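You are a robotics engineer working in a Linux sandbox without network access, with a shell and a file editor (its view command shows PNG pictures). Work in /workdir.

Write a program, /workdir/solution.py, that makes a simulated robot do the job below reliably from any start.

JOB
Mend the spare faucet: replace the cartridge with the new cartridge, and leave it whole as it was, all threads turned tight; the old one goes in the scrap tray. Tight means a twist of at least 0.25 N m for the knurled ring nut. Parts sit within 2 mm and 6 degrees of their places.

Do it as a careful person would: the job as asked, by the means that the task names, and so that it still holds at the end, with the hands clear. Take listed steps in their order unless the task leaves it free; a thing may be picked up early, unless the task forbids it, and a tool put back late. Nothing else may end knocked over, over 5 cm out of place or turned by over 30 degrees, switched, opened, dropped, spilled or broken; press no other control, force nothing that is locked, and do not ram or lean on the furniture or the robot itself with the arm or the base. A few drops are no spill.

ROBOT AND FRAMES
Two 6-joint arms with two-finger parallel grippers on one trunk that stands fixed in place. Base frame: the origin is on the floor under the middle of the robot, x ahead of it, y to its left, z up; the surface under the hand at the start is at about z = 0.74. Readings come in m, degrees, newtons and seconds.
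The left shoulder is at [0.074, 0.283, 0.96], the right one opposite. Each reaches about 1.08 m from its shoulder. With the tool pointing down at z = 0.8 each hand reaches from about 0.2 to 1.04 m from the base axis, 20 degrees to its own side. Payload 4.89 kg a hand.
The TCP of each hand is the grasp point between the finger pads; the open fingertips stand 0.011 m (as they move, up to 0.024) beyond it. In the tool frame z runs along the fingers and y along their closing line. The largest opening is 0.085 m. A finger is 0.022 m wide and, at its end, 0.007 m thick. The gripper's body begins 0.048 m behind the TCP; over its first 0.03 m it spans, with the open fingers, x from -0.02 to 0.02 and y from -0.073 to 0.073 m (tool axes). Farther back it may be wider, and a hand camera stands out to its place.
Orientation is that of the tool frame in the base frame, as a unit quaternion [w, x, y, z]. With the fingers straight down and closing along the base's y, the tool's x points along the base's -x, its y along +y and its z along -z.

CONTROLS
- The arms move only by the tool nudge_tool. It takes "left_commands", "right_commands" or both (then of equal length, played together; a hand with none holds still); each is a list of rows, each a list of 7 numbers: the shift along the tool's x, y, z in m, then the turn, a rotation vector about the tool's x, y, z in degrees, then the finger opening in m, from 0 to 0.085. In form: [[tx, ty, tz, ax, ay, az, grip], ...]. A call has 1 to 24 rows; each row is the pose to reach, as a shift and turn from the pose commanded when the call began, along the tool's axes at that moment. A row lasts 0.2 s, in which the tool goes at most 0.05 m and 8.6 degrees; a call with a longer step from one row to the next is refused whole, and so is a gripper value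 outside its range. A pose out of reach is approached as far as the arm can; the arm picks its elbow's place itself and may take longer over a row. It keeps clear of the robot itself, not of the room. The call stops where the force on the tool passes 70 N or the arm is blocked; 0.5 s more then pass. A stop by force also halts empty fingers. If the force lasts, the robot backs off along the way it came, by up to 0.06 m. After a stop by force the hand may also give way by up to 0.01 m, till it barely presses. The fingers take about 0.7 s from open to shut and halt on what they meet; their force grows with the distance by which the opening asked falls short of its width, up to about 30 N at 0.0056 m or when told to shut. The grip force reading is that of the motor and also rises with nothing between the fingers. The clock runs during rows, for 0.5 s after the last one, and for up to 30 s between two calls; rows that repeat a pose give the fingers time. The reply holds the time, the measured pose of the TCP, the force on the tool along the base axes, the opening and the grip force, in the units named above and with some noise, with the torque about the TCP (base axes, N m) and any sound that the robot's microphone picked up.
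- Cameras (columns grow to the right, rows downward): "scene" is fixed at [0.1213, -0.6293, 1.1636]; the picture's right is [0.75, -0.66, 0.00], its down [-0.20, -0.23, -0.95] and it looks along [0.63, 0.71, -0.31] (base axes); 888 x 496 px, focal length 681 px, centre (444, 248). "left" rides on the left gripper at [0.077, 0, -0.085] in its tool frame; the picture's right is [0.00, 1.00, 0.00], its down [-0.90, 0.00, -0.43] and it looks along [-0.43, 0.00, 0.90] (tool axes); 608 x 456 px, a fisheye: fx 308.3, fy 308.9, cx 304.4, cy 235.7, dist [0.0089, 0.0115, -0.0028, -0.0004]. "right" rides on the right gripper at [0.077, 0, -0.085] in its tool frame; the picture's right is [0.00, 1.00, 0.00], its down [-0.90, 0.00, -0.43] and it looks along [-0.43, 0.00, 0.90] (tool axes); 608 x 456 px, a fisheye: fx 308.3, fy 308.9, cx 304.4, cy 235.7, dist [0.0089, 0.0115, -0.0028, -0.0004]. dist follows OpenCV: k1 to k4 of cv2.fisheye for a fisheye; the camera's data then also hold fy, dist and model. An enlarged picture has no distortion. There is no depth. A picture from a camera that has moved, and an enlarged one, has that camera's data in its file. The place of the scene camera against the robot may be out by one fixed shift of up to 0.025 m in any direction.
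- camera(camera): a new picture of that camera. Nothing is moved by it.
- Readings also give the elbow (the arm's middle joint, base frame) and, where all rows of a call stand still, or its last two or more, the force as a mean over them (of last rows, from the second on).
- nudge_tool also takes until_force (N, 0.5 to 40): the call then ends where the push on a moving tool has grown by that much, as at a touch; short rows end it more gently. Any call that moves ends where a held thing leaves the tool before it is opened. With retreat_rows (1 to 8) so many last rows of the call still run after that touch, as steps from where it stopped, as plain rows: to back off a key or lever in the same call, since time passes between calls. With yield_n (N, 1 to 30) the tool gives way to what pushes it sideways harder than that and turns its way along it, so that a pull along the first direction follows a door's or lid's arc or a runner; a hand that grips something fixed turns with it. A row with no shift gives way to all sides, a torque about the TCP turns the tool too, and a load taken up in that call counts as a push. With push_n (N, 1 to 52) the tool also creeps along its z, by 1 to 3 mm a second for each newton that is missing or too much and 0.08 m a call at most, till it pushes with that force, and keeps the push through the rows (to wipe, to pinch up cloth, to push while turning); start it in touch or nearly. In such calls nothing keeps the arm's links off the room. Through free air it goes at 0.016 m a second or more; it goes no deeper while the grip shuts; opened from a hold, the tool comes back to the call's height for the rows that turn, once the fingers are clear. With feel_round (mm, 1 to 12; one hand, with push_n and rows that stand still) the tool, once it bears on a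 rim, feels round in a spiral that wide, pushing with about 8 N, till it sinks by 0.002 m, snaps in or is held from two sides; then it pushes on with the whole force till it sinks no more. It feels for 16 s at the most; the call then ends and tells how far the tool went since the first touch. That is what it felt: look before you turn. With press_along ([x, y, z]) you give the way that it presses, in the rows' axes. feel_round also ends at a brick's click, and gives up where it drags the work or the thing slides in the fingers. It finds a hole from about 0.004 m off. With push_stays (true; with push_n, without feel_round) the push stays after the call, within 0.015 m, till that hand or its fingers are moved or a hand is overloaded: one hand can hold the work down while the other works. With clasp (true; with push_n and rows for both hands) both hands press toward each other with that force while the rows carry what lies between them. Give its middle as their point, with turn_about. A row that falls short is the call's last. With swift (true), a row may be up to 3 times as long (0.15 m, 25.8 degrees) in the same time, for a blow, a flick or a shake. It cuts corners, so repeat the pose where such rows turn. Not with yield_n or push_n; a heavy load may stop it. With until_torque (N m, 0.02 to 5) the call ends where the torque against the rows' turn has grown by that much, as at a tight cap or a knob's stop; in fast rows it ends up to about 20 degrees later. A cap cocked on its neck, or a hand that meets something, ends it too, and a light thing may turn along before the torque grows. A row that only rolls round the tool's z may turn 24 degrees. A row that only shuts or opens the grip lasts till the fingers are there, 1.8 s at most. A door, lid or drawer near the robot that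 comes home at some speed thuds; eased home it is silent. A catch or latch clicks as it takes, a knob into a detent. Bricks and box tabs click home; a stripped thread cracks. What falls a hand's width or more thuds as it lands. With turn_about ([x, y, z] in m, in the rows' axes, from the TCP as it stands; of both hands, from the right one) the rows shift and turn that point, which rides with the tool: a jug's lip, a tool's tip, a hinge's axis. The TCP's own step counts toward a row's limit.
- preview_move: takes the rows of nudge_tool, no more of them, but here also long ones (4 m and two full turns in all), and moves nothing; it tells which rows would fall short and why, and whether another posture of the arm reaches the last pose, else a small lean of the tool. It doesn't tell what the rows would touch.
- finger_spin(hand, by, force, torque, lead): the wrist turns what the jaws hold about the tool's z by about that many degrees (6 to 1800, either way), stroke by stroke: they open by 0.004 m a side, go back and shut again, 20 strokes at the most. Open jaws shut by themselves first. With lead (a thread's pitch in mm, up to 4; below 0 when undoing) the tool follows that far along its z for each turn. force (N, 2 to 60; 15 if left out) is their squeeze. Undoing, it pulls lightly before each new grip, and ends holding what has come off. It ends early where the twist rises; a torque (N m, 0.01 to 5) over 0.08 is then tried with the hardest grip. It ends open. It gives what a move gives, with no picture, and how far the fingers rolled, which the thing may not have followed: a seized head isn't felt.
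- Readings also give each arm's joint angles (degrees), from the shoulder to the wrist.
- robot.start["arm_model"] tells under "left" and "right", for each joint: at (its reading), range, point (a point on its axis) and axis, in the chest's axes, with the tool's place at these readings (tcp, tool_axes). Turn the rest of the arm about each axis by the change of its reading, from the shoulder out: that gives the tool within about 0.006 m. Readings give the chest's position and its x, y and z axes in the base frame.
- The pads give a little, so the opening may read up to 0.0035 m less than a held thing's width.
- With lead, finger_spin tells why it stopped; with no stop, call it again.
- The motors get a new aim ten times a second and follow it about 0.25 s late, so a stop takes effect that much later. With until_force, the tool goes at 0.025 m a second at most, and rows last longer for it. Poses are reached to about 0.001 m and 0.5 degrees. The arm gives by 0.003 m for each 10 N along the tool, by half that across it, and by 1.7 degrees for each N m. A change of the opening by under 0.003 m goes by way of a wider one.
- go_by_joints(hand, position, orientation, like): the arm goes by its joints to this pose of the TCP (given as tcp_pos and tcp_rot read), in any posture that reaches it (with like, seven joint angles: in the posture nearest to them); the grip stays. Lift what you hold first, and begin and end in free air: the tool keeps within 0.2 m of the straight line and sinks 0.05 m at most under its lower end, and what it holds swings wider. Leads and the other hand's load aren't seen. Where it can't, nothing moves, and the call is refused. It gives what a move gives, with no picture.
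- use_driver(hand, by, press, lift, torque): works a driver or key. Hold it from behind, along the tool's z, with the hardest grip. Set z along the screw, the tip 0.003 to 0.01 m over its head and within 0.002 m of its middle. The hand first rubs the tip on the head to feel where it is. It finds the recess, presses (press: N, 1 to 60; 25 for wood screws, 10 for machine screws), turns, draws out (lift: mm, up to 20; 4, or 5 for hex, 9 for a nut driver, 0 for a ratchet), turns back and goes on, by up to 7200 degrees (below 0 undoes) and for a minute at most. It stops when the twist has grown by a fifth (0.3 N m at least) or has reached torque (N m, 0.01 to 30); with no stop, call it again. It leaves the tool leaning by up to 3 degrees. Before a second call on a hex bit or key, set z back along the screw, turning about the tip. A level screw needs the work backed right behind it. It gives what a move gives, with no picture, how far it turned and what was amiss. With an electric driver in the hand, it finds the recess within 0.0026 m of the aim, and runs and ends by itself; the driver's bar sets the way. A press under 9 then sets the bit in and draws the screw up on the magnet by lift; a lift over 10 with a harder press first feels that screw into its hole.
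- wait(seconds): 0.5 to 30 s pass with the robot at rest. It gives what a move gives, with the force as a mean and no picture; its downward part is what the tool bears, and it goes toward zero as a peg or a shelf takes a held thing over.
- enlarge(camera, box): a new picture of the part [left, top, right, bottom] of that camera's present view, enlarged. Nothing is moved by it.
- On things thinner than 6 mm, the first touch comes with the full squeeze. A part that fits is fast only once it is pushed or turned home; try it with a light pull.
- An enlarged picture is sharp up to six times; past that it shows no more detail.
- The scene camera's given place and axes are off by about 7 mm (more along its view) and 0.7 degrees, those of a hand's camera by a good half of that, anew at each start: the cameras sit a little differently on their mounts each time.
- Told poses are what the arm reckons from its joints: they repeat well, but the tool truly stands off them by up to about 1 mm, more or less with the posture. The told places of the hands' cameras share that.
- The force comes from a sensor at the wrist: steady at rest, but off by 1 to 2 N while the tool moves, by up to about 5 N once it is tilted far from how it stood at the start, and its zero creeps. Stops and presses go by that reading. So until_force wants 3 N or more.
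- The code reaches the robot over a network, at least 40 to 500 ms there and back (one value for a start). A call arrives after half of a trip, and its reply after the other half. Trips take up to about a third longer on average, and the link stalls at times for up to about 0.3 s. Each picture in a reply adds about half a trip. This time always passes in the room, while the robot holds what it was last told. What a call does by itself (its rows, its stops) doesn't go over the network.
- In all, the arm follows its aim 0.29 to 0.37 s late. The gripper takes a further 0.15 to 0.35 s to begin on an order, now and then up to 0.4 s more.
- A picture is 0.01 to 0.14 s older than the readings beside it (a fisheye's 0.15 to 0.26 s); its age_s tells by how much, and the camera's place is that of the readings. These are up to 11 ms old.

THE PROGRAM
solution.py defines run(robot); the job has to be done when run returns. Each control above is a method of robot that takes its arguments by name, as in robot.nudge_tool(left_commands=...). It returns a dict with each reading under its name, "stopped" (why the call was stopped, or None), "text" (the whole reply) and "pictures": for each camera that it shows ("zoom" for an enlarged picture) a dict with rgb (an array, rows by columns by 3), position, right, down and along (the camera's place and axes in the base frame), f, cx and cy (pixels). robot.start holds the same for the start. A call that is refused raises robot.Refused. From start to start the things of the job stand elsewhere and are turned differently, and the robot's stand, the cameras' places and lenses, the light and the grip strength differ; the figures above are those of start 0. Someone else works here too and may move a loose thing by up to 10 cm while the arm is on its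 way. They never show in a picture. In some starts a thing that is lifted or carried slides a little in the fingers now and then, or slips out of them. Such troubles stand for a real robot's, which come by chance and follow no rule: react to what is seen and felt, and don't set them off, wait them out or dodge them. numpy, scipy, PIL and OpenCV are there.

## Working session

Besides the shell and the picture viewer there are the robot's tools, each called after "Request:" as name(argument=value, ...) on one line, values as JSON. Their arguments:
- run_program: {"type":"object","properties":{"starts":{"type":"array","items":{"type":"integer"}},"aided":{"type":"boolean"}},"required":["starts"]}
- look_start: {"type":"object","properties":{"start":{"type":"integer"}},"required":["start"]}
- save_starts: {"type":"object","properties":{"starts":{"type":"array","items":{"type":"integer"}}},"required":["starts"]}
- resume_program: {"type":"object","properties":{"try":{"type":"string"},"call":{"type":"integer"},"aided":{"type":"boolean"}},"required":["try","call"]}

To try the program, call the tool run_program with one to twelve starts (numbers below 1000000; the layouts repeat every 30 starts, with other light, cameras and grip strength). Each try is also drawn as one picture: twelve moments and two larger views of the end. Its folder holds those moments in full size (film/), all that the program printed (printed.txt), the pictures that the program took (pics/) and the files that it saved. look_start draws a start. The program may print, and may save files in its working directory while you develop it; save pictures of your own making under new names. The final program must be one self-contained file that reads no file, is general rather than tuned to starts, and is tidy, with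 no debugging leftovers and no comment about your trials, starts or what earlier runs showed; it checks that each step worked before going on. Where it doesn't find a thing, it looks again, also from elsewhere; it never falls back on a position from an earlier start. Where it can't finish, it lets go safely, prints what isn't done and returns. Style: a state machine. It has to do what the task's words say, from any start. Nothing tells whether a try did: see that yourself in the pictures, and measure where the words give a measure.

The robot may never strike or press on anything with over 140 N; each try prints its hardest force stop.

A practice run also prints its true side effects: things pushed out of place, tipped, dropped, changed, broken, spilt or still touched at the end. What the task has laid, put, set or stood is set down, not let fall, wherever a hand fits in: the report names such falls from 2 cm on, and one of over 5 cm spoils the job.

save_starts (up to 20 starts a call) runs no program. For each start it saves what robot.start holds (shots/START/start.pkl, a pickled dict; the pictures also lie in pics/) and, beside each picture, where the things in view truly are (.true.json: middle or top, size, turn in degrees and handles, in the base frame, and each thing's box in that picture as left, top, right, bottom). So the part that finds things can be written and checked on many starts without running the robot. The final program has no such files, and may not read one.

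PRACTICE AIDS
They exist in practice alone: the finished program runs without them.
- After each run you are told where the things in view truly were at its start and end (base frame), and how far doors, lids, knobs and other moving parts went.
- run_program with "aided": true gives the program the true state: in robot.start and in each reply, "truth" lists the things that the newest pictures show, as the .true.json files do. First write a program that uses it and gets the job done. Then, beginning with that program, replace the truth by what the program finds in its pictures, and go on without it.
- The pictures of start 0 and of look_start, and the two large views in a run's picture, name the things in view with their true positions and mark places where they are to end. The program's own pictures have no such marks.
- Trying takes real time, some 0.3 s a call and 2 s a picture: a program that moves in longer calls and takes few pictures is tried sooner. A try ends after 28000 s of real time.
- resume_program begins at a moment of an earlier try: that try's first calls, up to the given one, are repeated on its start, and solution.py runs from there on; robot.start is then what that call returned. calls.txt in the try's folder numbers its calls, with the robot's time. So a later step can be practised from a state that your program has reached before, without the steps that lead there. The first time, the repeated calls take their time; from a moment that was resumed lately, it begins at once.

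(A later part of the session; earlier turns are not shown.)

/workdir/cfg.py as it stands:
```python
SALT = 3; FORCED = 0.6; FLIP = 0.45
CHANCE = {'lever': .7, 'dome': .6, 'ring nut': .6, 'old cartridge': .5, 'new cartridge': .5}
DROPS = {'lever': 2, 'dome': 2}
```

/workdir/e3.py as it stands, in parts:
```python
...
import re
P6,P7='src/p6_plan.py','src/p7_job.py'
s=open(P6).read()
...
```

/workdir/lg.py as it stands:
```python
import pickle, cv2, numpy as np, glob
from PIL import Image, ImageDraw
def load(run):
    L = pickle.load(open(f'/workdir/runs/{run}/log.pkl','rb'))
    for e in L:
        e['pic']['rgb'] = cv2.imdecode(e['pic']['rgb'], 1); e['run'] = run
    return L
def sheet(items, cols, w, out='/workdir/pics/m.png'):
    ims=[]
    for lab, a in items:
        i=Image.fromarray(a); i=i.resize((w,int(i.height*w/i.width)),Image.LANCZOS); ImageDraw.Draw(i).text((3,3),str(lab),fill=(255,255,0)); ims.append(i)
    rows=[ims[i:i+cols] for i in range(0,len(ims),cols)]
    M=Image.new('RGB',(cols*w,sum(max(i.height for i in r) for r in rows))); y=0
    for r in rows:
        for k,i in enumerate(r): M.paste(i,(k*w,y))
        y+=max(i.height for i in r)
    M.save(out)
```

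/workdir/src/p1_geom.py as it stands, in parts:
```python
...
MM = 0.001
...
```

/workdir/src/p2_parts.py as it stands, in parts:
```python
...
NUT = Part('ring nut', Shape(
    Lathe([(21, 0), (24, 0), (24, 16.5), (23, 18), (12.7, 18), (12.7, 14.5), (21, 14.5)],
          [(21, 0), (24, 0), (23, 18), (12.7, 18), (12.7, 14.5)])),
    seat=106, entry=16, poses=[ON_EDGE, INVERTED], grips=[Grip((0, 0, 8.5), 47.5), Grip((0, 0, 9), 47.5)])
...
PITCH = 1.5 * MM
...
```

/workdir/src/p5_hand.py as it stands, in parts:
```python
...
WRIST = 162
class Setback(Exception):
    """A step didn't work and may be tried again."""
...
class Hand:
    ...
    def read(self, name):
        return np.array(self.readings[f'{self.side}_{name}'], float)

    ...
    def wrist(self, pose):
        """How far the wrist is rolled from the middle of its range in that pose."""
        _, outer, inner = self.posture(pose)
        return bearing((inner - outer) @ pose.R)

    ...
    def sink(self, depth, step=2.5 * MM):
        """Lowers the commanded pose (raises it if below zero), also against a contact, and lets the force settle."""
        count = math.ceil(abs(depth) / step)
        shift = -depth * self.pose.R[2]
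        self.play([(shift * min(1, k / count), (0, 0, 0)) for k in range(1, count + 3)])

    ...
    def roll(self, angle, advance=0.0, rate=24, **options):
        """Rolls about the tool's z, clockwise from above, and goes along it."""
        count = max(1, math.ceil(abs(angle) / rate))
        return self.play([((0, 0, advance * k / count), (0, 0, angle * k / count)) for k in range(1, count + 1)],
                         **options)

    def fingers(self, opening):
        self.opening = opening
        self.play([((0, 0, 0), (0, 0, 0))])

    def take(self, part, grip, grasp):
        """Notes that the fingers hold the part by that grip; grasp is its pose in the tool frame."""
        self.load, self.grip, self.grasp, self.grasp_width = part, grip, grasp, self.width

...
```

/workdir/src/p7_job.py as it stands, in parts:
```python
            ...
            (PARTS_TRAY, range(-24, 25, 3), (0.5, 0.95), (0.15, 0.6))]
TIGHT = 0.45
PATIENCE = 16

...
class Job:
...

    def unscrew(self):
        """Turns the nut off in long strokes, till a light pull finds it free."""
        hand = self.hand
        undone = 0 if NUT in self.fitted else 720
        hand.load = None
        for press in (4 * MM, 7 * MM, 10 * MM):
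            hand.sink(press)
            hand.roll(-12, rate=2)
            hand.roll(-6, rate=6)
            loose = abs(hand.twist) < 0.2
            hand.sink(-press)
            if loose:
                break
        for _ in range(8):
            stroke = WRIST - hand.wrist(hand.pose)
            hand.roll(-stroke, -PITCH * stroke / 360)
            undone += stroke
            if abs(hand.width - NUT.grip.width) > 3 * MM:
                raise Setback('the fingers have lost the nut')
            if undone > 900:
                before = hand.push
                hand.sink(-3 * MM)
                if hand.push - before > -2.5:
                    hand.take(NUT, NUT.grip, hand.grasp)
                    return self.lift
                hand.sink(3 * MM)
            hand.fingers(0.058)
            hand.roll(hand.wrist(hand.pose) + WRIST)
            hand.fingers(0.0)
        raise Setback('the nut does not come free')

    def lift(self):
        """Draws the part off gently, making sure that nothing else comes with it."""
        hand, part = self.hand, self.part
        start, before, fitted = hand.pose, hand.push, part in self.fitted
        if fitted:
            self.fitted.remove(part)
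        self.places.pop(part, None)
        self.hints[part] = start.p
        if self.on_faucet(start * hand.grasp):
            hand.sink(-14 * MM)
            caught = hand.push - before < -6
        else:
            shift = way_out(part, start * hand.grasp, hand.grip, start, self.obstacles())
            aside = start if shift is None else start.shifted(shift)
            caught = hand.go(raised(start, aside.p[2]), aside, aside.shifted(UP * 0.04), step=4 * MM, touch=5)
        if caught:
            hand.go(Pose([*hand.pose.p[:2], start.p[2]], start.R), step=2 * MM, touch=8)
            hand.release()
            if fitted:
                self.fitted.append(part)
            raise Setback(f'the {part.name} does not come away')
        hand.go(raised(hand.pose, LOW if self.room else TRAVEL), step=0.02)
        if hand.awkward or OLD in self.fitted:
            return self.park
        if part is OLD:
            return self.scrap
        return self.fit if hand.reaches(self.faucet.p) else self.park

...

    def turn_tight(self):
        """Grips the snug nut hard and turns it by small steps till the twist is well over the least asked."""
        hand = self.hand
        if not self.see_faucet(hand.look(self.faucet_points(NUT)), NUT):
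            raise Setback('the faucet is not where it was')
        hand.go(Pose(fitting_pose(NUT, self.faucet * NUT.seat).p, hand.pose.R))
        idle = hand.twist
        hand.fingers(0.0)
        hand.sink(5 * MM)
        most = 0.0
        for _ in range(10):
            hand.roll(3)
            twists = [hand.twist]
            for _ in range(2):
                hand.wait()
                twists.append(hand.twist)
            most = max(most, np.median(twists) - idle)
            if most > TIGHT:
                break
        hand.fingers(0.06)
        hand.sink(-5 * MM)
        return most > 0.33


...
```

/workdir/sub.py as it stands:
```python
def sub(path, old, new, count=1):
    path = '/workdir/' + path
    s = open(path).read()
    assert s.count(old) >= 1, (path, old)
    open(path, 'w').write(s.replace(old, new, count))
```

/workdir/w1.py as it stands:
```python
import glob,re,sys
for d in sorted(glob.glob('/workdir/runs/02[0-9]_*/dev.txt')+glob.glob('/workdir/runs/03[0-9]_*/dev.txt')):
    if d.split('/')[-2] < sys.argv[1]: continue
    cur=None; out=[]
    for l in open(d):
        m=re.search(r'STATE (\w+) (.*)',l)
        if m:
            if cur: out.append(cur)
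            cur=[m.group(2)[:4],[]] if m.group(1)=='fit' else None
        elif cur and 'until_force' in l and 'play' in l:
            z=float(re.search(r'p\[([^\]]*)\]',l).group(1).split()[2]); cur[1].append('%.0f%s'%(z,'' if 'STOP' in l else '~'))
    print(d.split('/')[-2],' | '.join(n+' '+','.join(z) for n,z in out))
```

Request:
run_program(starts=[96,97,98,99,100,101], aided=true)

```text
start 96: the program ran to its end; ended at 649 s after 374 calls; force stops 0; side effects: none; picture: runs/030_start96/film.png
truly, at the start (base frame, m): spare faucet middle [0.759, -0.029, 0.796], turned -107.0 degrees; new cartridge middle [0.637, 0.267, 0.779], turned -140.0 degrees; faucet dome middle [0.799, -0.042, 0.857], turned -107.0 degrees; faucet lever middle [0.768, -0.032, 0.889], turned -107.0 degrees; cartridge middle [0.799, -0.042, 0.859], turned -107.0 degrees; scrap tray top [0.778, -0.298, 0.744], turned -112.0 degrees; scrap tray middle [0.778, -0.298, 0.75], turned -112.0 degrees; parts tray middle [0.76, 0.363, 0.746], turned -95.0 degrees; spare faucet leaflet middle [1.015, -0.075, 0.873], turned -91.0 degrees
truly, at the end (base frame, m): spare faucet middle [0.756, -0.037, 0.796], turned -96.0 degrees; new cartridge middle [0.799, -0.041, 0.859], turned -96.0 degrees; knurled ring nut middle [0.799, -0.041, 0.855], turned 179.0 degrees; faucet dome middle [0.799, -0.041, 0.857], turned -126.0 degrees; faucet lever middle [0.766, -0.038, 0.889], turned -96.0 degrees; cartridge middle [0.776, -0.299, 0.779], turned -90.0 degrees; scrap tray top [0.778, -0.298, 0.744], turned -112.0 degrees; parts tray middle [0.76, 0.363, 0.746], turned -95.0 degrees
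lift: the ring nut slipped out of the fingers
The faucet is mended.
t 648.7 cpu 65

start 97: the program ran to its end; ended at 628 s after 372 calls; force stops 0; side effects: none; picture: runs/030_start97/film.png
truly, at the start (base frame, m): spare faucet middle [0.631, 0.025, 0.796], turned -42.0 degrees; new cartridge middle [0.605, 0.255, 0.775], turned 31.0 degrees; faucet dome middle [0.659, 0.057, 0.857], turned -42.0 degrees; faucet lever middle [0.637, 0.032, 0.889], turned -42.0 degrees; scrap tray top [0.646, -0.258, 0.744], turned -97.0 degrees; scrap tray middle [0.646, -0.258, 0.75], turned -97.0 degrees
truly, at the end (base frame, m): spare faucet middle [0.631, 0.026, 0.796], turned -41.0 degrees; new cartridge middle [0.659, 0.058, 0.859], turned 138.0 degrees; knurled ring nut middle [0.659, 0.058, 0.855], turned 90.0 degrees; faucet dome middle [0.659, 0.058, 0.857], turned -72.0 degrees; faucet lever middle [0.638, 0.033, 0.889], turned -41.0 degrees; cartridge middle [0.645, -0.258, 0.779], turned -90.0 degrees; scrap tray top [0.646, -0.258, 0.744], turned -97.0 degrees; parts tray middle [0.642, 0.449, 0.746], turned -91.0 degrees; dish soap bar middle [0.605, -0.6, 0.748], turned -87.0 degrees; scrap tray middle [0.646, -0.258, 0.75], turned -97.0 degrees
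grasp: the ring nut is not where it was
The faucet is mended.
t 628.1 cpu 80

start 98: the program ran to its end; ended at 791 s after 401 calls; force stops 0; side effects: none; picture: runs/030_start98/film.png
truly, at the start (base frame, m): spare faucet middle [0.756, 0.089, 0.796], turned -120.0 degrees; new cartridge middle [0.706, 0.382, 0.779], turned -26.0 degrees; faucet dome middle [0.793, 0.068, 0.857], turned -120.0 degrees; faucet lever middle [0.764, 0.084, 0.889], turned -120.0 degrees; scrap tray top [0.775, -0.297, 0.744], turned -98.0 degrees
truly, at the end (base frame, m): spare faucet middle [0.756, 0.089, 0.796], turned -120.0 degrees; new cartridge middle [0.792, 0.068, 0.859], turned -120.0 degrees; knurled ring nut middle [0.793, 0.068, 0.855], turned 41.0 degrees; faucet dome middle [0.793, 0.068, 0.857], turned -141.0 degrees; faucet lever middle [0.764, 0.084, 0.889], turned -120.0 degrees; cartridge middle [0.774, -0.297, 0.779], turned -90.0 degrees; scrap tray top [0.775, -0.297, 0.744], turned -98.0 degrees
grasp: the ring nut is not where it was
The faucet is mended.
t 790.8 cpu 84

start 99: the program ran to its end; ended at 614 s after 375 calls; force stops 0; side effects: none; picture: runs/030_start99/film.png
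truly, at the start (base frame, m): spare faucet middle [0.775, -0.021, 0.796], turned -51.0 degrees; new cartridge middle [0.652, 0.355, 0.779], turned 129.0 degrees; faucet dome middle [0.808, 0.006, 0.857], turned -51.0 degrees; faucet lever middle [0.782, -0.015, 0.889], turned -51.0 degrees; cartridge middle [0.808, 0.006, 0.859], turned -51.0 degrees; scrap tray top [0.937, -0.331, 0.744], turned -60.0 degrees; parts tray middle [0.765, 0.329, 0.746], turned -103.0 degrees
truly, at the end (base frame, m): spare faucet middle [0.775, -0.021, 0.796], turned -51.0 degrees; new cartridge middle [0.808, 0.006, 0.859], turned 129.0 degrees; knurled ring nut middle [0.808, 0.006, 0.855], turned 108.0 degrees; faucet dome middle [0.808, 0.006, 0.857], turned -120.0 degrees; faucet lever middle [0.782, -0.015, 0.889], turned -51.0 degrees; cartridge middle [0.935, -0.33, 0.779], turned -90.0 degrees; scrap tray top [0.937, -0.331, 0.744], turned -60.0 degrees; parts tray middle [0.765, 0.329, 0.746], turned -103.0 degrees
park: the dome slipped out of the fingers
The faucet is mended.
t 613.8 cpu 79

start 100: the program ran to its end; ended at 681 s after 397 calls; force stops 0; side effects: none; picture: runs/030_start100/film.png
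truly, at the start (base frame, m): spare faucet middle [0.649, -0.095, 0.796], turned -72.0 degrees; new cartridge middle [0.598, 0.331, 0.779], turned 85.0 degrees; faucet dome middle [0.689, -0.082, 0.857], turned -72.0 degrees; faucet lever middle [0.658, -0.092, 0.889], turned -72.0 degrees; scrap tray top [0.694, -0.367, 0.744], turned -117.0 degrees; scrap tray middle [0.694, -0.367, 0.75], turned -117.0 degrees; parts tray middle [0.738, 0.368, 0.746], turned -104.0 degrees
truly, at the end (base frame, m): spare faucet middle [0.649, -0.094, 0.796], turned -72.0 degrees; new cartridge middle [0.69, -0.081, 0.859], turned 109.0 degrees; knurled ring nut middle [0.69, -0.082, 0.855], turned 125.0 degrees; faucet dome middle [0.69, -0.082, 0.857], turned -113.0 degrees; faucet lever middle [0.658, -0.092, 0.889], turned -72.0 degrees; cartridge middle [0.694, -0.369, 0.779], turned -90.0 degrees; scrap tray top [0.694, -0.367, 0.744], turned -117.0 degrees; scrap tray middle [0.694, -0.367, 0.75], turned -117.0 degrees; parts tray middle [0.738, 0.368, 0.746], turned -104.0 degrees
grasp: the lever is not where it was
The faucet is mended.
t 681.0 cpu 97

start 101: the program ran to its end; ended at 715 s after 367 calls; force stops 0; side effects: none; picture: runs/030_start101/film.png
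truly, at the start (base frame, m): spare faucet middle [0.721, 0.023, 0.796], turned -79.0 degrees; new cartridge middle [0.688, 0.337, 0.779], turned -84.0 degrees; faucet dome middle [0.762, 0.032, 0.857], turned -79.0 degrees; faucet lever middle [0.73, 0.025, 0.889], turned -79.0 degrees; scrap tray top [0.749, -0.318, 0.744], turned -86.0 degrees; parts tray middle [0.725, 0.363, 0.746], turned -97.0 degrees
truly, at the end (base frame, m): spare faucet middle [0.721, 0.024, 0.796], turned -79.0 degrees; new cartridge middle [0.762, 0.032, 0.859], turned -78.0 degrees; knurled ring nut middle [0.763, 0.032, 0.855], turned 125.0 degrees; faucet dome middle [0.763, 0.032, 0.857], turned -109.0 degrees; faucet lever middle [0.73, 0.025, 0.889], turned -79.0 degrees; cartridge middle [0.749, -0.319, 0.779], turned -90.0 degrees; scrap tray top [0.749, -0.318, 0.744], turned -86.0 degrees; parts tray middle [0.725, 0.363, 0.746], turned -97.0 degrees; scrap tray middle [0.749, -0.318, 0.75], turned -86.0 degrees
The faucet is mended.
t 714.9 cpu 68
```

```bash
cd /workdir; cat > w9.py <<'EOF'
import lg,sys
for run in sys.argv[1:]:
    L=lg.load(run); last=None
    for i,e in enumerate(L):
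        t=e['truth'].get('spare faucet')
        if t and (not last or abs(t['yaw']-last[1])>1.5 or max(abs(a-b) for a,b in zip(t['centre'],last[0]))>.002): print(run,i,e['tag'],e['part'],t['centre'],t['yaw']); last=(t['centre'],t['yaw'])
EOF
python3 w9.py 030_start96 030_start97 030_start98 030_start99 030_start100 030_start101; for s in 97 98 100; do grep -B7 -A1 "TROUBLE" runs/030_start$s/dev.txt | cut -c1-200; echo; done
```

```text
030_start96 0 look_round None [0.759, -0.029, 0.796] -107.0
030_start96 19 park ring nut [0.756, -0.037, 0.796] -96.0
030_start97 0 look_round None [0.631, 0.025, 0.796] -42.0
030_start98 0 look_round None [0.756, 0.089, 0.796] -120.0
030_start99 0 look_round None [0.775, -0.021, 0.796] -51.0
030_start100 0 look_round None [0.649, -0.095, 0.796] -72.0
030_start101 0 look_round None [0.721, 0.023, 0.796] -79.0
 346.2     play 7   l p[499.6 141.7 940. ] yaw 0.0 lean 1 w 66.0 F[ 0.4 -0.5 -0.4] Tz 0.01
 347.3   look 35 left zoom
 347.3   part ring nut 0.83 (497.0 141.7 740.9 y-30.0 t0.0) mid[497.  141.7 749.9] T[[0.498, 0.141, 0.749] y189.0 t0 z0.74] 0.2s
 353.3     play 5 {'until_force': 6}  l p[497.3 141.2 818.2] yaw -0.1 lean 0 w 66.0 F[0.3 0.4 0.2] Tz 0.02
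 357.8     play 19 {'until_force': 5}  l p[497.1 141.6 764.7] yaw -0.1 lean 0 w 66.0 F[0.3 0.2 0.1] Tz 0.01
 358.9   look 36 left zoom
 358.9   part ring nut 0.16 (501.5 159.5 741.4 y-30.0 t0.0) mid[501.5 159.5 750.4] T[[0.56, 0.158, 0.749] y190.0 t0 z0.74] 0.1s
 358.9 TROUBLE Setback('the ring nut is not where it was') T[[0.56, 0.158, 0.749] y190.0 t0 z0.74]
 358.9 STATE withdraw ring nut

 436.4     play 8   l p[ 560.1 -101.4  939.1] yaw 0.2 lean 0 w 66.1 F[ 0.1 -0.2  0.4] Tz -0.02
 437.8   look 37 left zoom
 437.8   part ring nut 0.87 (559.5 -101.4 741.0 y-20.0 t0.0) mid[ 559.5 -101.4  750. ] T[[0.56, -0.1, 0.749] y229.0 t0 z0.74] 0.2s
 444.3     play 5 {'until_force': 6}  l p[ 558.9 -101.6  818.7] yaw 0.1 lean 0 w 66.1 F[-0.3  0.   0.4] Tz 0.03
 449.2     play 19 {'until_force': 5}  l p[ 559.3 -101.7  764.2] yaw 0.1 lean 0 w 66.1 F[-0.3 -0.2  0.7] Tz 0.02
 450.5   look 38 left zoom
 450.5   part ring nut 0.26 (542.3 -101.8 741.5 y-20.0 t0.0) mid[ 542.3 -101.8  750.5] T[[0.493, -0.119, 0.749] y219.0 t0 z0.74] 0.1s
 450.5 TROUBLE Setback('the ring nut is not where it was') T[[0.493, -0.119, 0.749] y219.0 t0 z0.74]
 450.5 STATE withdraw ring nut

 539.6     play 6   l p[ 492.4 -140.3  939.7] yaw 0.2 lean 0 w 61.9 F[0.3 0.4 0.4] Tz 0.00
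 540.7   look 44 left zoom
 540.7   part lever 0.81 (492.9 -139.8 740.8 y-0.2 t0.0) mid[ 460.5 -139.7  751.7] T[[0.459, -0.14, 0.751] y0.0 t0 z0.74] 0.7s
 547.2     play 5 {'until_force': 6}  l p[ 492.8 -139.6  819.2] yaw -0.3 lean 0 w 61.9 F[-0.1  0.5  0. ] Tz 0.01
 551.8     play 19 {'until_force': 5}  l p[ 493.5 -139.8  765. ] yaw -0.3 lean 0 w 61.9 F[ 0.1  0.8 -0.1] Tz 0.02
 552.9   look 45 left zoom
 552.9   part lever 0.15 (503.1 -131.6 740.6 y-0.1 t0.0) mid[ 470.7 -131.6  751.5] T[[0.428, -0.237, 0.751] y9.0 t0 z0.74] 0.2s
 552.9 TROUBLE Setback('the lever is not where it was') T[[0.428, -0.237, 0.751] y9.0 t0 z0.74]
 552.9 STATE withdraw lever
```

```bash
cd /workdir && T=$(grep -m1 "STATE unscrew" runs/030_start96/dev.txt | awk '{print int($1)}'); awk -v t=$T '$1+0>=t-3 && $1+0<=t+62' runs/030_start96/dev.txt | cut -c1-170; for s in 97 98 99 100 101; do echo $s; grep -A5 -m1 "STATE unscrew" runs/030_start$s/dev.txt | cut -c1-150; done
```

```text
 127.8   look 15 left zoom
 127.8   faucet 0.91 (800.4 -41.5 739.9 y-16.6 t0.0) T[[0.759, -0.029, 0.796] y-17.0 t0 z0.74] 0.6s
 130.9     play 1   l p[800.4 -41.5 869.5] yaw -17.1 lean 0 w 47.3 F[-0.3  0.   0.6] Tz 0.07
 130.9 STATE unscrew ring nut
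 132.4     play 4   l p[800.3 -41.5 869.4] yaw -17.1 lean 0 w 47.3 F[-0.1  0.5  5.8] Tz -0.03
 134.4     play 6   l p[800.3 -41.2 869.3] yaw -5.2 lean 0 w 47.3 F[-0.7  1.2  6.7] Tz 0.00
 135.4     play 1   l p[800.3 -41.1 869.3] yaw 0.9 lean 0 w 47.3 F[-1.   0.5  6. ] Tz -0.03
 137.0     play 4   l p[800.3 -41.1 869.3] yaw 1.0 lean 0 w 47.3 F[-0.2  1.1 -0.3] Tz 0.01
 139.0     play 6   l p[798.4 -40.5 869.9] yaw 138.7 lean 0 w 47.3 F[-5.7  3.   0.8] Tz -0.04
 141.2     play 1   l p[798.3 -40.5 869.9] yaw 138.9 lean 0 w 58.5 F[ 0.   0.  -0.3] Tz 0.00
 144.8     play 14   l p[800.1 -41.3 869.9] yaw 174.7 lean 0 w 58.5 F[ 0.3  0.6 -0.7] Tz 0.00
 146.9     play 1   l p[800.2 -41.3 870.1] yaw 174.7 lean 0 w 48.1 F[ 0.4  1.1 -0.1] Tz 0.03
 150.5     play 14   l p[800.  -42.  871.5] yaw 138.6 lean 0 w 48.1 F[-0.1 -1.  -0.9] Tz -0.05
 152.1     play 1   l p[800.2 -40.8 871.4] yaw 138.7 lean 0 w 58.0 F[ 0.   0.2 -0.9] Tz 0.00
 155.7     play 14   l p[800.2 -40.8 871. ] yaw 174.8 lean 0 w 58.5 F[ 0.1  0.6 -0.6] Tz 0.01
 157.9     play 1   l p[800.2 -41.3 871.2] yaw 175.0 lean 0 w 47.6 F[ 0.   0.4 -0.7] Tz -0.03
 161.6     play 14   l p[799.1 -41.1 872.9] yaw 138.9 lean 0 w 47.3 F[-3.9  2.6 -0.3] Tz -0.04
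 163.4     play 1   l p[799.1 -41.1 872.9] yaw 139.1 lean 0 w 58.8 F[ 0.2  0.5 -0.4] Tz 0.00
 167.0     play 14   l p[800.7 -41.1 873. ] yaw 174.6 lean 0 w 58.8 F[-0.1  0.1 -0.6] Tz -0.01
 169.3     play 1   l p[800.6 -41.3 872.9] yaw 174.6 lean 0 w 48.1 F[-0.2  0.3 -0.2] Tz 0.00
 172.8     play 14   l p[800.3 -41.6 873.9] yaw 138.8 lean 0 w 48.1 F[-0.9 -1.8 -0.2] Tz 0.01
 174.4     play 4   l p[800.4 -41.3 876.8] yaw 138.8 lean 0 w 48.1 F[-0.3  0.  -1.2] Tz 0.00
 174.4 STATE lift ring nut
 176.8     play 8   l p[800.4 -41.5 891.2] yaw 138.8 lean 0 w 48.1 F[ 0.   0.5 -1.3] Tz 0.00
 179.2 TROUBLE Dropped('the ring nut slipped out of the fingers') T[[0.799, -0.042, 0.859] y17.0 t0 z0.85]
 179.2 STATE withdraw ring nut
 180.8     play 1   l p[800.8 -41.2 940. ] yaw 138.8 lean 0 w 20.0 F[ 0.2  0.2 -0.7] Tz 0.00
 180.8 STATE choose ring nut
 180.8 STATE search ring nut
 184.4     play 14   l p[800.8 -41.2 939.9] yaw 33.2 lean 0 w 65.3 F[ 0.1  0.3 -0.7] Tz 0.00
 185.5   look 16 left zoom
 185.5   faucet 0.92 (800.2 -41.5 740.0 y-16.7 t0.0) T[[0.759, -0.029, 0.796] y-17.0 t0 z0.74] 0.6s
 185.5   on faucet ring nut (-0.0 -0.1 4.8 y-0.0 t0.3) T[[0.799, -0.042, 0.859] y17.0 t0 z0.85]
 185.5 STATE choose ring nut
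 185.5 STATE grasp ring nut
 188.8     play 7   l p[800.1 -42.2 940.1] yaw -16.8 lean 0 w 65.3 F[ 0.   0.5 -0.2] Tz 0.01
 189.9   look 17 left zoom
 189.9   part ring nut 0.87 (799.9 -41.4 850.9 y-16.7 t0.3) mid[799.9 -41.4 859.9] T[[0.799, -0.042, 0.859] y17.0 t0 z0.85] 0.2s
 191.6     play 1 {'until_force': 6}  l p[799.3 -41.7 928.6] yaw -16.3 lean 0 w 65.3 F[-0.1  0.1  0.2] Tz -0.01
97
 130.4 STATE unscrew ring nut
 131.9     play 4   l p[659.3  56.7 870. ] yaw 47.6 lean 0 w 47.2 F[ 0.2 -1.3  8.1] Tz 0.04
 133.8     play 6   l p[659.3  56.6 869.9] yaw 59.4 lean 1 w 47.2 F[ 4.  -2.7  6.3] Tz -0.04
 134.7     play 1   l p[659.3  56.6 869.9] yaw 65.3 lean 0 w 47.2 F[ 1.2 -2.   9. ] Tz -0.04
 136.2     play 4   l p[659.3  56.6 869.9] yaw 65.5 lean 0 w 47.2 F[ 0.7 -1.4  2.9] Tz 0.01
 137.7     play 4   l p[659.8  57.  870.2] yaw 142.0 lean 0 w 47.2 F[ 6.1 -1.9 -0.2] Tz -0.04
98
 159.0 STATE unscrew ring nut
 160.8     play 4   l p[793.7  67.2 870. ] yaw -29.9 lean 0 w 47.3 F[-0.6  1.9  6.8] Tz 0.08
 163.0     play 6   l p[793.7  67.4 869.9] yaw -17.9 lean 0 w 47.3 F[0.8 1.4 6.9] Tz -0.05
 164.2     play 1   l p[793.7  67.5 869.8] yaw -12.1 lean 0 w 47.3 F[0.6 3.  7.6] Tz 0.00
 166.1     play 4   l p[793.8  67.6 869.7] yaw -12.0 lean 0 w 47.3 F[2.  0.5 0.2] Tz -0.06
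 168.6     play 7   l p[791.9  68.  870.2] yaw 145.9 lean 0 w 47.3 F[-3.6  6.2  1.8] Tz -0.01
99
 137.1 STATE unscrew ring nut
 138.7     play 4   l p[807.9   5.5 869. ] yaw 39.2 lean 0 w 47.3 F[-4.4  4.4  7.9] Tz -0.05
 140.7     play 6   l p[807.9   5.5 869. ] yaw 50.9 lean 0 w 47.3 F[-3.1  4.   6.3] Tz -0.05
 141.6     play 1   l p[807.9   5.5 869. ] yaw 56.9 lean 0 w 47.3 F[-6.4  5.2  8.1] Tz -0.04
 143.2     play 4   l p[807.9   5.5 869. ] yaw 57.0 lean 0 w 47.3 F[-1.5  3.2  0.5] Tz -0.03
 144.7     play 4   l p[807.8   5.5 869.3] yaw 141.8 lean 0 w 47.3 F[-1.3  5.   1.1] Tz -0.03
100
 134.1 STATE unscrew ring nut
 135.7     play 4   l p[690.7 -81.4 869.6] yaw 17.9 lean 0 w 47.3 F[-3.   2.2  8.9] Tz -0.01
 137.7     play 6   l p[690.6 -81.2 869.6] yaw 29.9 lean 0 w 47.3 F[-1.6  1.5  7.8] Tz -0.04
 138.6     play 1   l p[690.5 -81.1 869.6] yaw 35.7 lean 0 w 47.3 F[-1.9  1.2  8.1] Tz -0.05
 140.2     play 4   l p[690.5 -81.1 869.6] yaw 35.9 lean 0 w 47.3 F[ 1.5 -1.2 -0.1] Tz -0.02
 142.0     play 5   l p[688.9 -80.9 870.2] yaw 133.2 lean 0 w 47.3 F[-2.3  2.9  0.5] Tz -0.04
101
 155.0 STATE unscrew ring nut
 156.8     play 4   l p[763.4  31.2 869.3] yaw 11.0 lean 0 w 47.3 F[-0.7  0.1  6.8] Tz -0.04
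 159.1     play 6   l p[763.4  31.5 869.3] yaw 23.0 lean 0 w 47.3 F[-0.9  2.6  8.6] Tz -0.08
 160.3     play 1   l p[763.6  31.5 869.3] yaw 29.1 lean 0 w 47.3 F[-0.8  3.1  6.9] Tz -0.09
 162.3     play 4   l p[763.6  31.5 869.3] yaw 29.2 lean 0 w 47.3 F[1.3 2.  0.1] Tz -0.04
 164.3     play 5   l p[760.7  31.8 869.9] yaw 142.4 lean 0 w 47.3 F[-8.5  4.5  1.6] Tz -0.08
```

```bash
cd /workdir && awk '$1+0>=188 && $1+0<=245' runs/030_start96/dev.txt | cut -c1-170
```

```text
 188.8     play 7   l p[800.1 -42.2 940.1] yaw -16.8 lean 0 w 65.3 F[ 0.   0.5 -0.2] Tz 0.01
 189.9   look 17 left zoom
 189.9   part ring nut 0.87 (799.9 -41.4 850.9 y-16.7 t0.3) mid[799.9 -41.4 859.9] T[[0.799, -0.042, 0.859] y17.0 t0 z0.85] 0.2s
 191.6     play 1 {'until_force': 6}  l p[799.3 -41.7 928.6] yaw -16.3 lean 0 w 65.3 F[-0.1  0.1  0.2] Tz -0.01
 196.2     play 19 {'until_force': 5}  l p[799.8 -40.9 874.5] yaw -16.8 lean 0 w 65.3 F[ 0.1  0.2 -0.2] Tz 0.01
 197.3   look 18 left zoom
 197.3   part ring nut 0.86 (800.4 -41.4 850.0 y-16.7 t0.0) mid[800.4 -41.4 859. ] T[[0.799, -0.042, 0.859] y17.0 t0 z0.85] 0.2s
 200.0     play 1   l p[799.7 -41.4 874.8] yaw -16.8 lean 0 w 48.1 F[-0.4  0.2 -0.4] Tz -0.01
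 200.0 STATE unscrew ring nut
 201.6     play 4   l p[799.7 -41.4 874.7] yaw -16.8 lean 0 w 48.1 F[-1.1  0.8  6.7] Tz 0.00
 203.6     play 6   l p[800.4 -41.5 873.2] yaw -5.0 lean 0 w 47.3 F[-0.6  0.6  4.6] Tz -0.06
 204.7     play 1   l p[800.9 -41.3 873. ] yaw -0.1 lean 0 w 47.6 F[ 2.7 -0.4  4.1] Tz -0.55
 206.3     play 4   l p[800.9 -41.3 873. ] yaw 0.0 lean 0 w 47.6 F[ 3.2 -1.6 -0.4] Tz -0.50
 208.1     play 5   l p[800.9 -41.3 872.9] yaw 0.0 lean 0 w 47.6 F[ 1.7 -0.5  8.1] Tz -0.48
 210.1     play 6   l p[800.5 -41.  870.1] yaw 12.7 lean 0 w 47.6 F[-1.4  0.2  5.1] Tz -0.18
 211.1     play 1   l p[801.1 -40.7 869.4] yaw 18.4 lean 0 w 47.3 F[-0.3  1.2  4.1] Tz -0.31
 212.9     play 5   l p[799.5 -41.1 873.9] yaw 19.0 lean 0 w 47.3 F[ 0.4  0.5 -0.3] Tz -0.01
 214.9     play 6   l p[800.5 -40.9 869.2] yaw 19.0 lean 0 w 47.3 F[-1.1  1.4  8.5] Tz 0.00
 217.2     play 6   l p[800.5 -40.5 867.1] yaw 30.4 lean 0 w 48.1 F[-0.8  3.3  5.3] Tz -0.34
 218.2     play 1   l p[800.  -40.7 866.3] yaw 36.7 lean 0 w 47.6 F[-0.8  3.2  2.7] Tz -0.22
 220.3     play 6   l p[800.1 -41.  874.5] yaw 37.1 lean 0 w 47.6 F[-0.3  0.1 -0.2] Tz 0.00
 222.1     play 5   l p[800.3 -40.9 874.7] yaw 138.7 lean 0 w 47.6 F[-0.4  0.6  0. ] Tz -0.02
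 223.5     play 1   l p[800.3 -40.9 874.7] yaw 138.8 lean 0 w 57.7 F[ 0.2  0.5 -0.2] Tz -0.01
 227.1     play 14   l p[800.3 -40.8 874.8] yaw 174.8 lean 0 w 57.7 F[ 0.5  0.8 -0.4] Tz -0.02
 229.3     play 1   l p[800.2 -41.4 875. ] yaw 174.8 lean 0 w 47.3 F[ 0.   0.6 -0.3] Tz -0.05
 232.9     play 14   l p[799.4 -41.6 875.7] yaw 138.8 lean 0 w 47.3 F[-1.4 -1.2  0. ] Tz -0.07
 234.5     play 4   l p[799.9 -40.4 878.7] yaw 138.9 lean 0 w 47.3 F[ 0.1  0.2 -1. ] Tz -0.01
 234.5 STATE lift ring nut
 237.0     play 8   l p[800.  -40.5 892.8] yaw 138.9 lean 0 w 47.3 F[ 0.2  0.7 -1. ] Tz -0.03
 238.4     play 3   l p[800.4 -40.9 940.4] yaw 138.9 lean 0 w 47.3 F[ 0.2  0.3 -1.4] Tz -0.01
 238.4 STATE park ring nut
 242.8     play 18   l p[619.4  48.8 939.5] yaw 0.1 lean 0 w 47.3 F[ 0.7  0.4 -0.7] Tz 0.00
 244.0   look 19 left wide
```

```bash
cd /workdir && cat > e6.py <<'EOF'
from sub import sub
P7='src/p7_job.py'
s=open(P7).read()
a=s.index("    def unscrew(self):"); b=s.index("    def lift(self):")
s=s[:a]+'''    def unscrew(self):
        """Turns the nut off in long strokes, till a light pull finds it free."""
        hand = self.hand
        hand.load = None
        undone = 0 if NUT in self.fitted else ENGAGED
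        for count in range(9):
            if undone >= ENGAGED and self.pulls_free():
                hand.take(NUT, NUT.grip, hand.grasp)
                return self.lift
            if count == 0:
                self.break_loose()
            else:
                hand.fingers(0.058)
                hand.roll(hand.wrist(hand.pose) + WRIST)
                hand.fingers(0.0)
            stroke = WRIST - hand.wrist(hand.pose)
            hand.roll(-stroke, -PITCH * stroke / 360)
            undone += stroke
            if abs(hand.width - NUT.grip.width) > 3 * MM:
                raise Setback('the fingers have lost the nut')
        raise Setback('the nut does not come free')

'''+s[b:]
s=s.replace('''    def turn_tight(self):''','''    def break_loose(self):
        """Starts the tight nut slowly, bearing down on it so that the faucet does not turn along."""
        hand = self.hand
        for press in (4 * MM, 7 * MM, 10 * MM):
            hand.sink(press)
            hand.roll(-12, rate=2)
            hand.roll(-6, rate=6)
            loose = abs(hand.twist) < 0.2
            hand.sink(-press)
            if loose:
                break

    def pulls_free(self):
        """Whether the nut follows a light pull; if not, the hand eases off again."""
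        hand, before = self.hand, self.hand.push
        hand.sink(-3 * MM)
        free = hand.push - before > -2.5
        if not free:
            hand.sink(3 * MM)
        return free

    def turn_tight(self):''')
s=s.replace("TIGHT = 0.45\n","ENGAGED = 900\nTIGHT = 0.45\n")
open(P7,'w').write(s)
EOF
python3 e6.py; ./build.sh dev.py x_turn.py cfg.py; for s in 96 97 98 99 100 101; do grep -c . runs/030_start$s/dev.txt; grep "WAY\|rehearse False" runs/030_start$s/dev.txt | cut -c1-100; done; python3 w1.py 30 2>&1 | tail -30
```

```text
1953 solution.py
443
 366.3   WAY [ 2. 10.  4.] 0.0s
 418.0   WAY [0. 0. 4.] 0.0s
 556.3   WAY [0. 0. 4.] 0.0s
 606.0   WAY [0. 0. 4.] 0.0s
437
 313.1   WAY [0. 0. 4.] 0.0s
 398.4   WAY [0. 0. 4.] 0.0s
 536.1   WAY [0. 0. 4.] 0.0s
 584.4   WAY [0. 0. 4.] 0.0s
473
 370.1   WAY [0. 0. 4.] 0.0s
 506.1   WAY [0. 0. 4.] 0.0s
 670.2   WAY [0. 0. 4.] 0.0s
 725.7   WAY [0. 0. 4.] 0.0s
435
 332.6   WAY [0. 0. 4.] 0.0s
 383.0   WAY [0. 0. 4.] 0.0s
 515.0   WAY [0. 0. 4.] 0.0s
 568.2   WAY [0. 0. 4.] 0.0s
461
 310.0   WAY [0. 0. 4.] 0.0s
 361.4   WAY [0. 0. 4.] 0.0s
 506.4   WAY [0. 0. 4.] 0.0s
 605.5   WAY [0. 0. 4.] 0.0s
429
 353.9   WAY [0. 0. 4.] 0.0s
 409.4   WAY [0. 0. 4.] 0.0s
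 569.2   WAY [0. 0. 4.] 0.0s
 625.2   WAY [0. 0. 4.] 0.0s
```

Request:
run_program(starts=[90,91,95,102,103,104], aided=true)

```text
start 90: the program ran to its end; ended at 1238 s after 921 calls; force stops 0; side effects: none; picture: runs/031_start90/film.png
truly, at the start (base frame, m): spare faucet middle [0.723, 0.088, 0.796], turned -62.0 degrees; new cartridge middle [0.67, 0.293, 0.779], turned -26.0 degrees; faucet dome middle [0.761, 0.108, 0.857], turned -62.0 degrees; faucet lever middle [0.731, 0.093, 0.889], turned -62.0 degrees; scrap tray top [0.728, -0.297, 0.744], turned -87.0 degrees; scrap tray middle [0.728, -0.297, 0.75], turned -87.0 degrees; parts tray middle [0.684, 0.366, 0.746], turned -95.0 degrees
truly, at the end (base frame, m): spare faucet middle [0.723, 0.088, 0.796], turned -62.0 degrees; new cartridge middle [0.672, 0.299, 0.779], turned -33.0 degrees; knurled ring nut middle [0.761, 0.109, 0.855], turned -62.0 degrees; faucet dome middle [0.459, 0.14, 0.757], turned 156.0 degrees; faucet lever middle [0.457, 0.007, 0.751], turned -100.0 degrees; cartridge middle [0.761, 0.109, 0.859], turned -62.0 degrees; scrap tray top [0.728, -0.297, 0.744], turned -87.0 degrees; parts tray middle [0.684, 0.366, 0.746], turned -95.0 degrees; scrap tray middle [0.728, -0.297, 0.75], turned -87.0 degrees
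park: injected drop of the lever
turn_up: the lever is not where it was
turn_up: there is no room to take the lever
turn_up: there is no room to take the lever
grasp: the fingers met something on the way to the lever
park: injected drop of the lever
park: injected drop of the dome
park: injected drop of the dome
{'lever': (0, 1), 'dome': (0, 3)}
Not done: the new cartridge is not fitted anew; the ring nut is not fitted anew; the dome is not fitted anew; the lever is not fitted anew; the old cartridge is not in the scrap tray.
t 1237.9 cpu 391

start 91: the program ran to its end; ended at 1800 s after 901 calls; force stops 0; side effects: none; picture: runs/031_start91/film.png
truly, at the start (base frame, m): spare faucet middle [0.712, 0.016, 0.796], turned -100.0 degrees; new cartridge middle [0.792, 0.4, 0.779], turned 143.0 degrees; faucet dome middle [0.754, 0.008, 0.857], turned -100.0 degrees; faucet lever middle [0.721, 0.014, 0.889], turned -100.0 degrees; scrap tray top [0.865, -0.271, 0.744], turned -68.0 degrees; parts tray middle [0.806, 0.459, 0.746], turned -103.0 degrees
truly, at the end (base frame, m): spare faucet middle [0.712, 0.016, 0.796], turned -100.0 degrees; new cartridge middle [0.792, 0.4, 0.779], turned 143.0 degrees; knurled ring nut middle [0.754, 0.008, 0.855], turned -100.0 degrees; faucet dome middle [0.721, 0.13, 0.767], turned 170.0 degrees; faucet lever middle [0.465, -0.043, 0.751], turned -92.0 degrees; cartridge middle [0.754, 0.008, 0.859], turned -100.0 degrees; scrap tray top [0.865, -0.271, 0.744], turned -68.0 degrees; dish soap bar middle [0.705, -0.65, 0.748], turned -87.0 degrees
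park: injected drop of the lever
park: injected drop of the lever
park: injected drop of the dome
park: injected drop of the dome
search: neither hand reaches that far
search: neither hand reaches that far
search: neither hand reaches that far
search: neither hand reaches that far
search: neither hand reaches that far
search: neither hand reaches that far
search: neither hand reaches that far
search: neither hand reaches that far
search: neither hand reaches that far
search: neither hand reaches that far
search: neither hand reaches that far
search: neither hand reaches that far
search: neither hand reaches that far
search: neither hand reaches that far
search: neither hand reaches that far
{'lever': (0, 1)}
Not done: the new cartridge is not fitted anew; the ring nut is not fitted anew; the dome is not fitted anew; the lever is not fitted anew; the old cartridge is not in the scrap tray.
t 1800.0 cpu 594

start 95: the program ran to its end; ended at 2005 s after 1090 calls; force stops 0; side effects: none; picture: runs/031_start95/film.png
truly, at the start (base frame, m): spare faucet middle [0.607, 0.097, 0.796], turned -83.0 degrees; new cartridge middle [0.774, 0.38, 0.779], turned 12.0 degrees; faucet dome middle [0.649, 0.102, 0.857], turned -83.0 degrees; faucet lever middle [0.616, 0.099, 0.889], turned -83.0 degrees; cartridge middle [0.649, 0.102, 0.859], turned -83.0 degrees; scrap tray top [0.84, -0.277, 0.744], turned -92.0 degrees; parts tray middle [0.704, 0.471, 0.746], turned -77.0 degrees
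truly, at the end (base frame, m): spare faucet middle [0.607, 0.097, 0.796], turned -83.0 degrees; new cartridge middle [0.774, 0.38, 0.779], turned 12.0 degrees; knurled ring nut middle [0.649, 0.102, 0.855], turned -83.0 degrees; faucet dome middle [0.482, -0.038, 0.767], turned 50.0 degrees; faucet lever middle [0.431, 0.09, 0.751], turned -8.0 degrees; cartridge middle [0.649, 0.102, 0.859], turned -83.0 degrees; scrap tray top [0.84, -0.277, 0.744], turned -92.0 degrees; parts tray middle [0.704, 0.471, 0.746], turned -77.0 degrees; dish soap bar middle [0.655, -0.65, 0.748], turned -87.0 degrees
park: injected drop of the lever
park: injected drop of the lever
park: injected drop of the dome
search: the dome is nowhere to be seen
search: the dome is nowhere to be seen
search: the dome is nowhere to be seen
{'lever': (0, 3)}
Not done: the new cartridge is not fitted anew; the ring nut is not fitted anew; the dome is not fitted anew; the lever is not fitted anew; the old cartridge is not in the scrap tray.
t 2004.5 cpu 866

start 102: the program ran to its end; ended at 1192 s after 852 calls; force stops 1, the hardest at 80 N; side effects: none; picture: runs/031_start102/film.png
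truly, at the start (base frame, m): spare faucet middle [0.623, 0.052, 0.796], turned -71.0 degrees; new cartridge middle [0.568, 0.336, 0.779], turned -32.0 degrees; faucet dome middle [0.664, 0.066, 0.857], turned -71.0 degrees; faucet lever middle [0.632, 0.055, 0.889], turned -71.0 degrees; scrap tray top [0.746, -0.345, 0.744], turned -79.0 degrees; parts tray middle [0.703, 0.416, 0.746], turned -88.0 degrees; spare faucet leaflet middle [0.883, -0.041, 0.873], turned -93.0 degrees; scrap tray middle [0.746, -0.345, 0.75], turned -79.0 degrees
truly, at the end (base frame, m): spare faucet middle [0.623, 0.052, 0.796], turned -71.0 degrees; new cartridge middle [0.568, 0.336, 0.779], turned -32.0 degrees; knurled ring nut middle [0.664, 0.066, 0.855], turned -71.0 degrees; faucet dome middle [0.708, -0.123, 0.757], turned 63.0 degrees; faucet lever middle [0.457, 0.073, 0.751], turned 8.0 degrees; cartridge middle [0.664, 0.066, 0.859], turned -71.0 degrees; scrap tray top [0.746, -0.345, 0.744], turned -79.0 degrees; parts tray middle [0.703, 0.416, 0.746], turned -88.0 degrees; scrap tray middle [0.746, -0.345, 0.75], turned -79.0 degrees; dish soap bar middle [0.605, -0.7, 0.748], turned -87.0 degrees
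park: injected drop of the lever
park: injected drop of the lever
turn_up: the fingers met something on the way to the lever
turn_up: the fingers met something on the way to the lever
turn_up: the right arm was stopped: stopped in row 4 (left hand): the force on the tool passed its limit at 80 N (the readings are from after the stop) (hand on the other arm); the commanded pose is now the measured one
park: injected drop of the dome
lift: the dome does not come away
lift: the dome does not come away
lift: the dome does not come away
park: injected drop of the dome
{'lever': (0, 10), 'dome': (0, 1)}
Not done: the new cartridge is not fitted anew; the ring nut is not fitted anew; the dome is not fitted anew; the lever is not fitted anew; the old cartridge is not in the scrap tray.
t 1191.7 cpu 379

start 103: the program ran to its end; ended at 2713 s after 1352 calls; force stops 0; side effects: mixer dome on the floor; picture: runs/031_start103/film.png
truly, at the start (base frame, m): spare faucet middle [0.736, 0.021, 0.796], turned -91.0 degrees; new cartridge middle [0.639, 0.225, 0.775], turned 163.0 degrees; faucet dome middle [0.779, 0.02, 0.857], turned -91.0 degrees; faucet lever middle [0.746, 0.021, 0.889], turned -91.0 degrees; scrap tray top [0.789, -0.326, 0.744], turned -91.0 degrees
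truly, at the end (base frame, m): spare faucet middle [0.736, 0.021, 0.796], turned -91.0 degrees; new cartridge middle [0.636, 0.244, 0.775], turned 162.0 degrees; knurled ring nut middle [0.779, 0.021, 0.855], turned -91.0 degrees; faucet dome middle [0.12, 0.531, 0.016], turned -23.0 degrees; faucet lever middle [0.63, 0.205, 0.751], turned -106.0 degrees; cartridge middle [0.779, 0.021, 0.859], turned -91.0 degrees; scrap tray top [0.789, -0.326, 0.744], turned -91.0 degrees
truly, parts that move: door lever turns from 0 (shut) to 40 (open) degrees: -0 at the start, -0 to -0 on the way, -0 at the end; door turns from 0 (shut) to 100 (open) degrees: 0 at the start, 0 to 0 on the way, 0 at the end
park: injected drop of the lever
search: neither hand reaches that far
park: injected drop of the lever
search: the lever is nowhere to be seen
park: injected drop of the dome
park: injected drop of the dome
search: neither hand reaches that far
search: neither hand reaches that far
search: the dome is nowhere to be seen
search: neither hand reaches that far
search: the dome is nowhere to be seen
{'lever': (9, 7)}
Not done: the new cartridge is not fitted anew; the ring nut is not fitted anew; the dome is not fitted anew; the lever is not fitted anew; the old cartridge is not in the scrap tray.
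t 2713.3 cpu 1248

start 104: the program ran to its end; ended at 2528 s after 1200 calls; force stops 0; side effects: mixer dome on the floor; picture: runs/031_start104/film.png
truly, at the start (base frame, m): spare faucet middle [0.679, 0.096, 0.796], turned -109.0 degrees; new cartridge middle [0.576, 0.336, 0.779], turned -43.0 degrees; faucet dome middle [0.72, 0.082, 0.857], turned -109.0 degrees; faucet lever middle [0.689, 0.093, 0.889], turned -109.0 degrees; scrap tray top [0.724, -0.327, 0.744], turned -72.0 degrees; parts tray middle [0.736, 0.417, 0.746], turned -100.0 degrees; scrap tray middle [0.724, -0.327, 0.75], turned -72.0 degrees
truly, at the end (base frame, m): spare faucet middle [0.679, 0.096, 0.796], turned -109.0 degrees; new cartridge middle [0.576, 0.336, 0.779], turned -43.0 degrees; knurled ring nut middle [0.72, 0.082, 0.855], turned -109.0 degrees; faucet dome middle [-0.107, -1.694, 0.016], turned 127.0 degrees; faucet lever middle [0.47, 0.058, 0.751], turned -137.0 degrees; cartridge middle [0.72, 0.082, 0.859], turned -109.0 degrees; scrap tray top [0.724, -0.327, 0.744], turned -72.0 degrees; parts tray middle [0.736, 0.417, 0.746], turned -100.0 degrees; scrap tray middle [0.724, -0.327, 0.75], turned -72.0 degrees; dish soap bar middle [0.655, -0.7, 0.748], turned -87.0 degrees
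truly, parts that move: door lever turns from 0 (shut) to 40 (open) degrees: -0 at the start, -0 to -0 on the way, -0 at the end; door turns from 0 (shut) to 100 (open) degrees: 0 at the start, 0 to 0 on the way, 0 at the end
park: injected drop of the lever
park: injected drop of the lever
park: the lever did not come to stand
park: injected drop of the dome
park: injected drop of the dome
search: neither hand reaches that far
search: the dome is nowhere to be seen
search: neither hand reaches that far
search: the dome is nowhere to be seen
turn_up: the dome is not where it was
{'lever': (0, 3)}
Not done: the new cartridge is not fitted anew; the ring nut is not fitted anew; the dome is not fitted anew; the lever is not fitted anew; the old cartridge is not in the scrap tray.
t 2527.5 cpu 926
```

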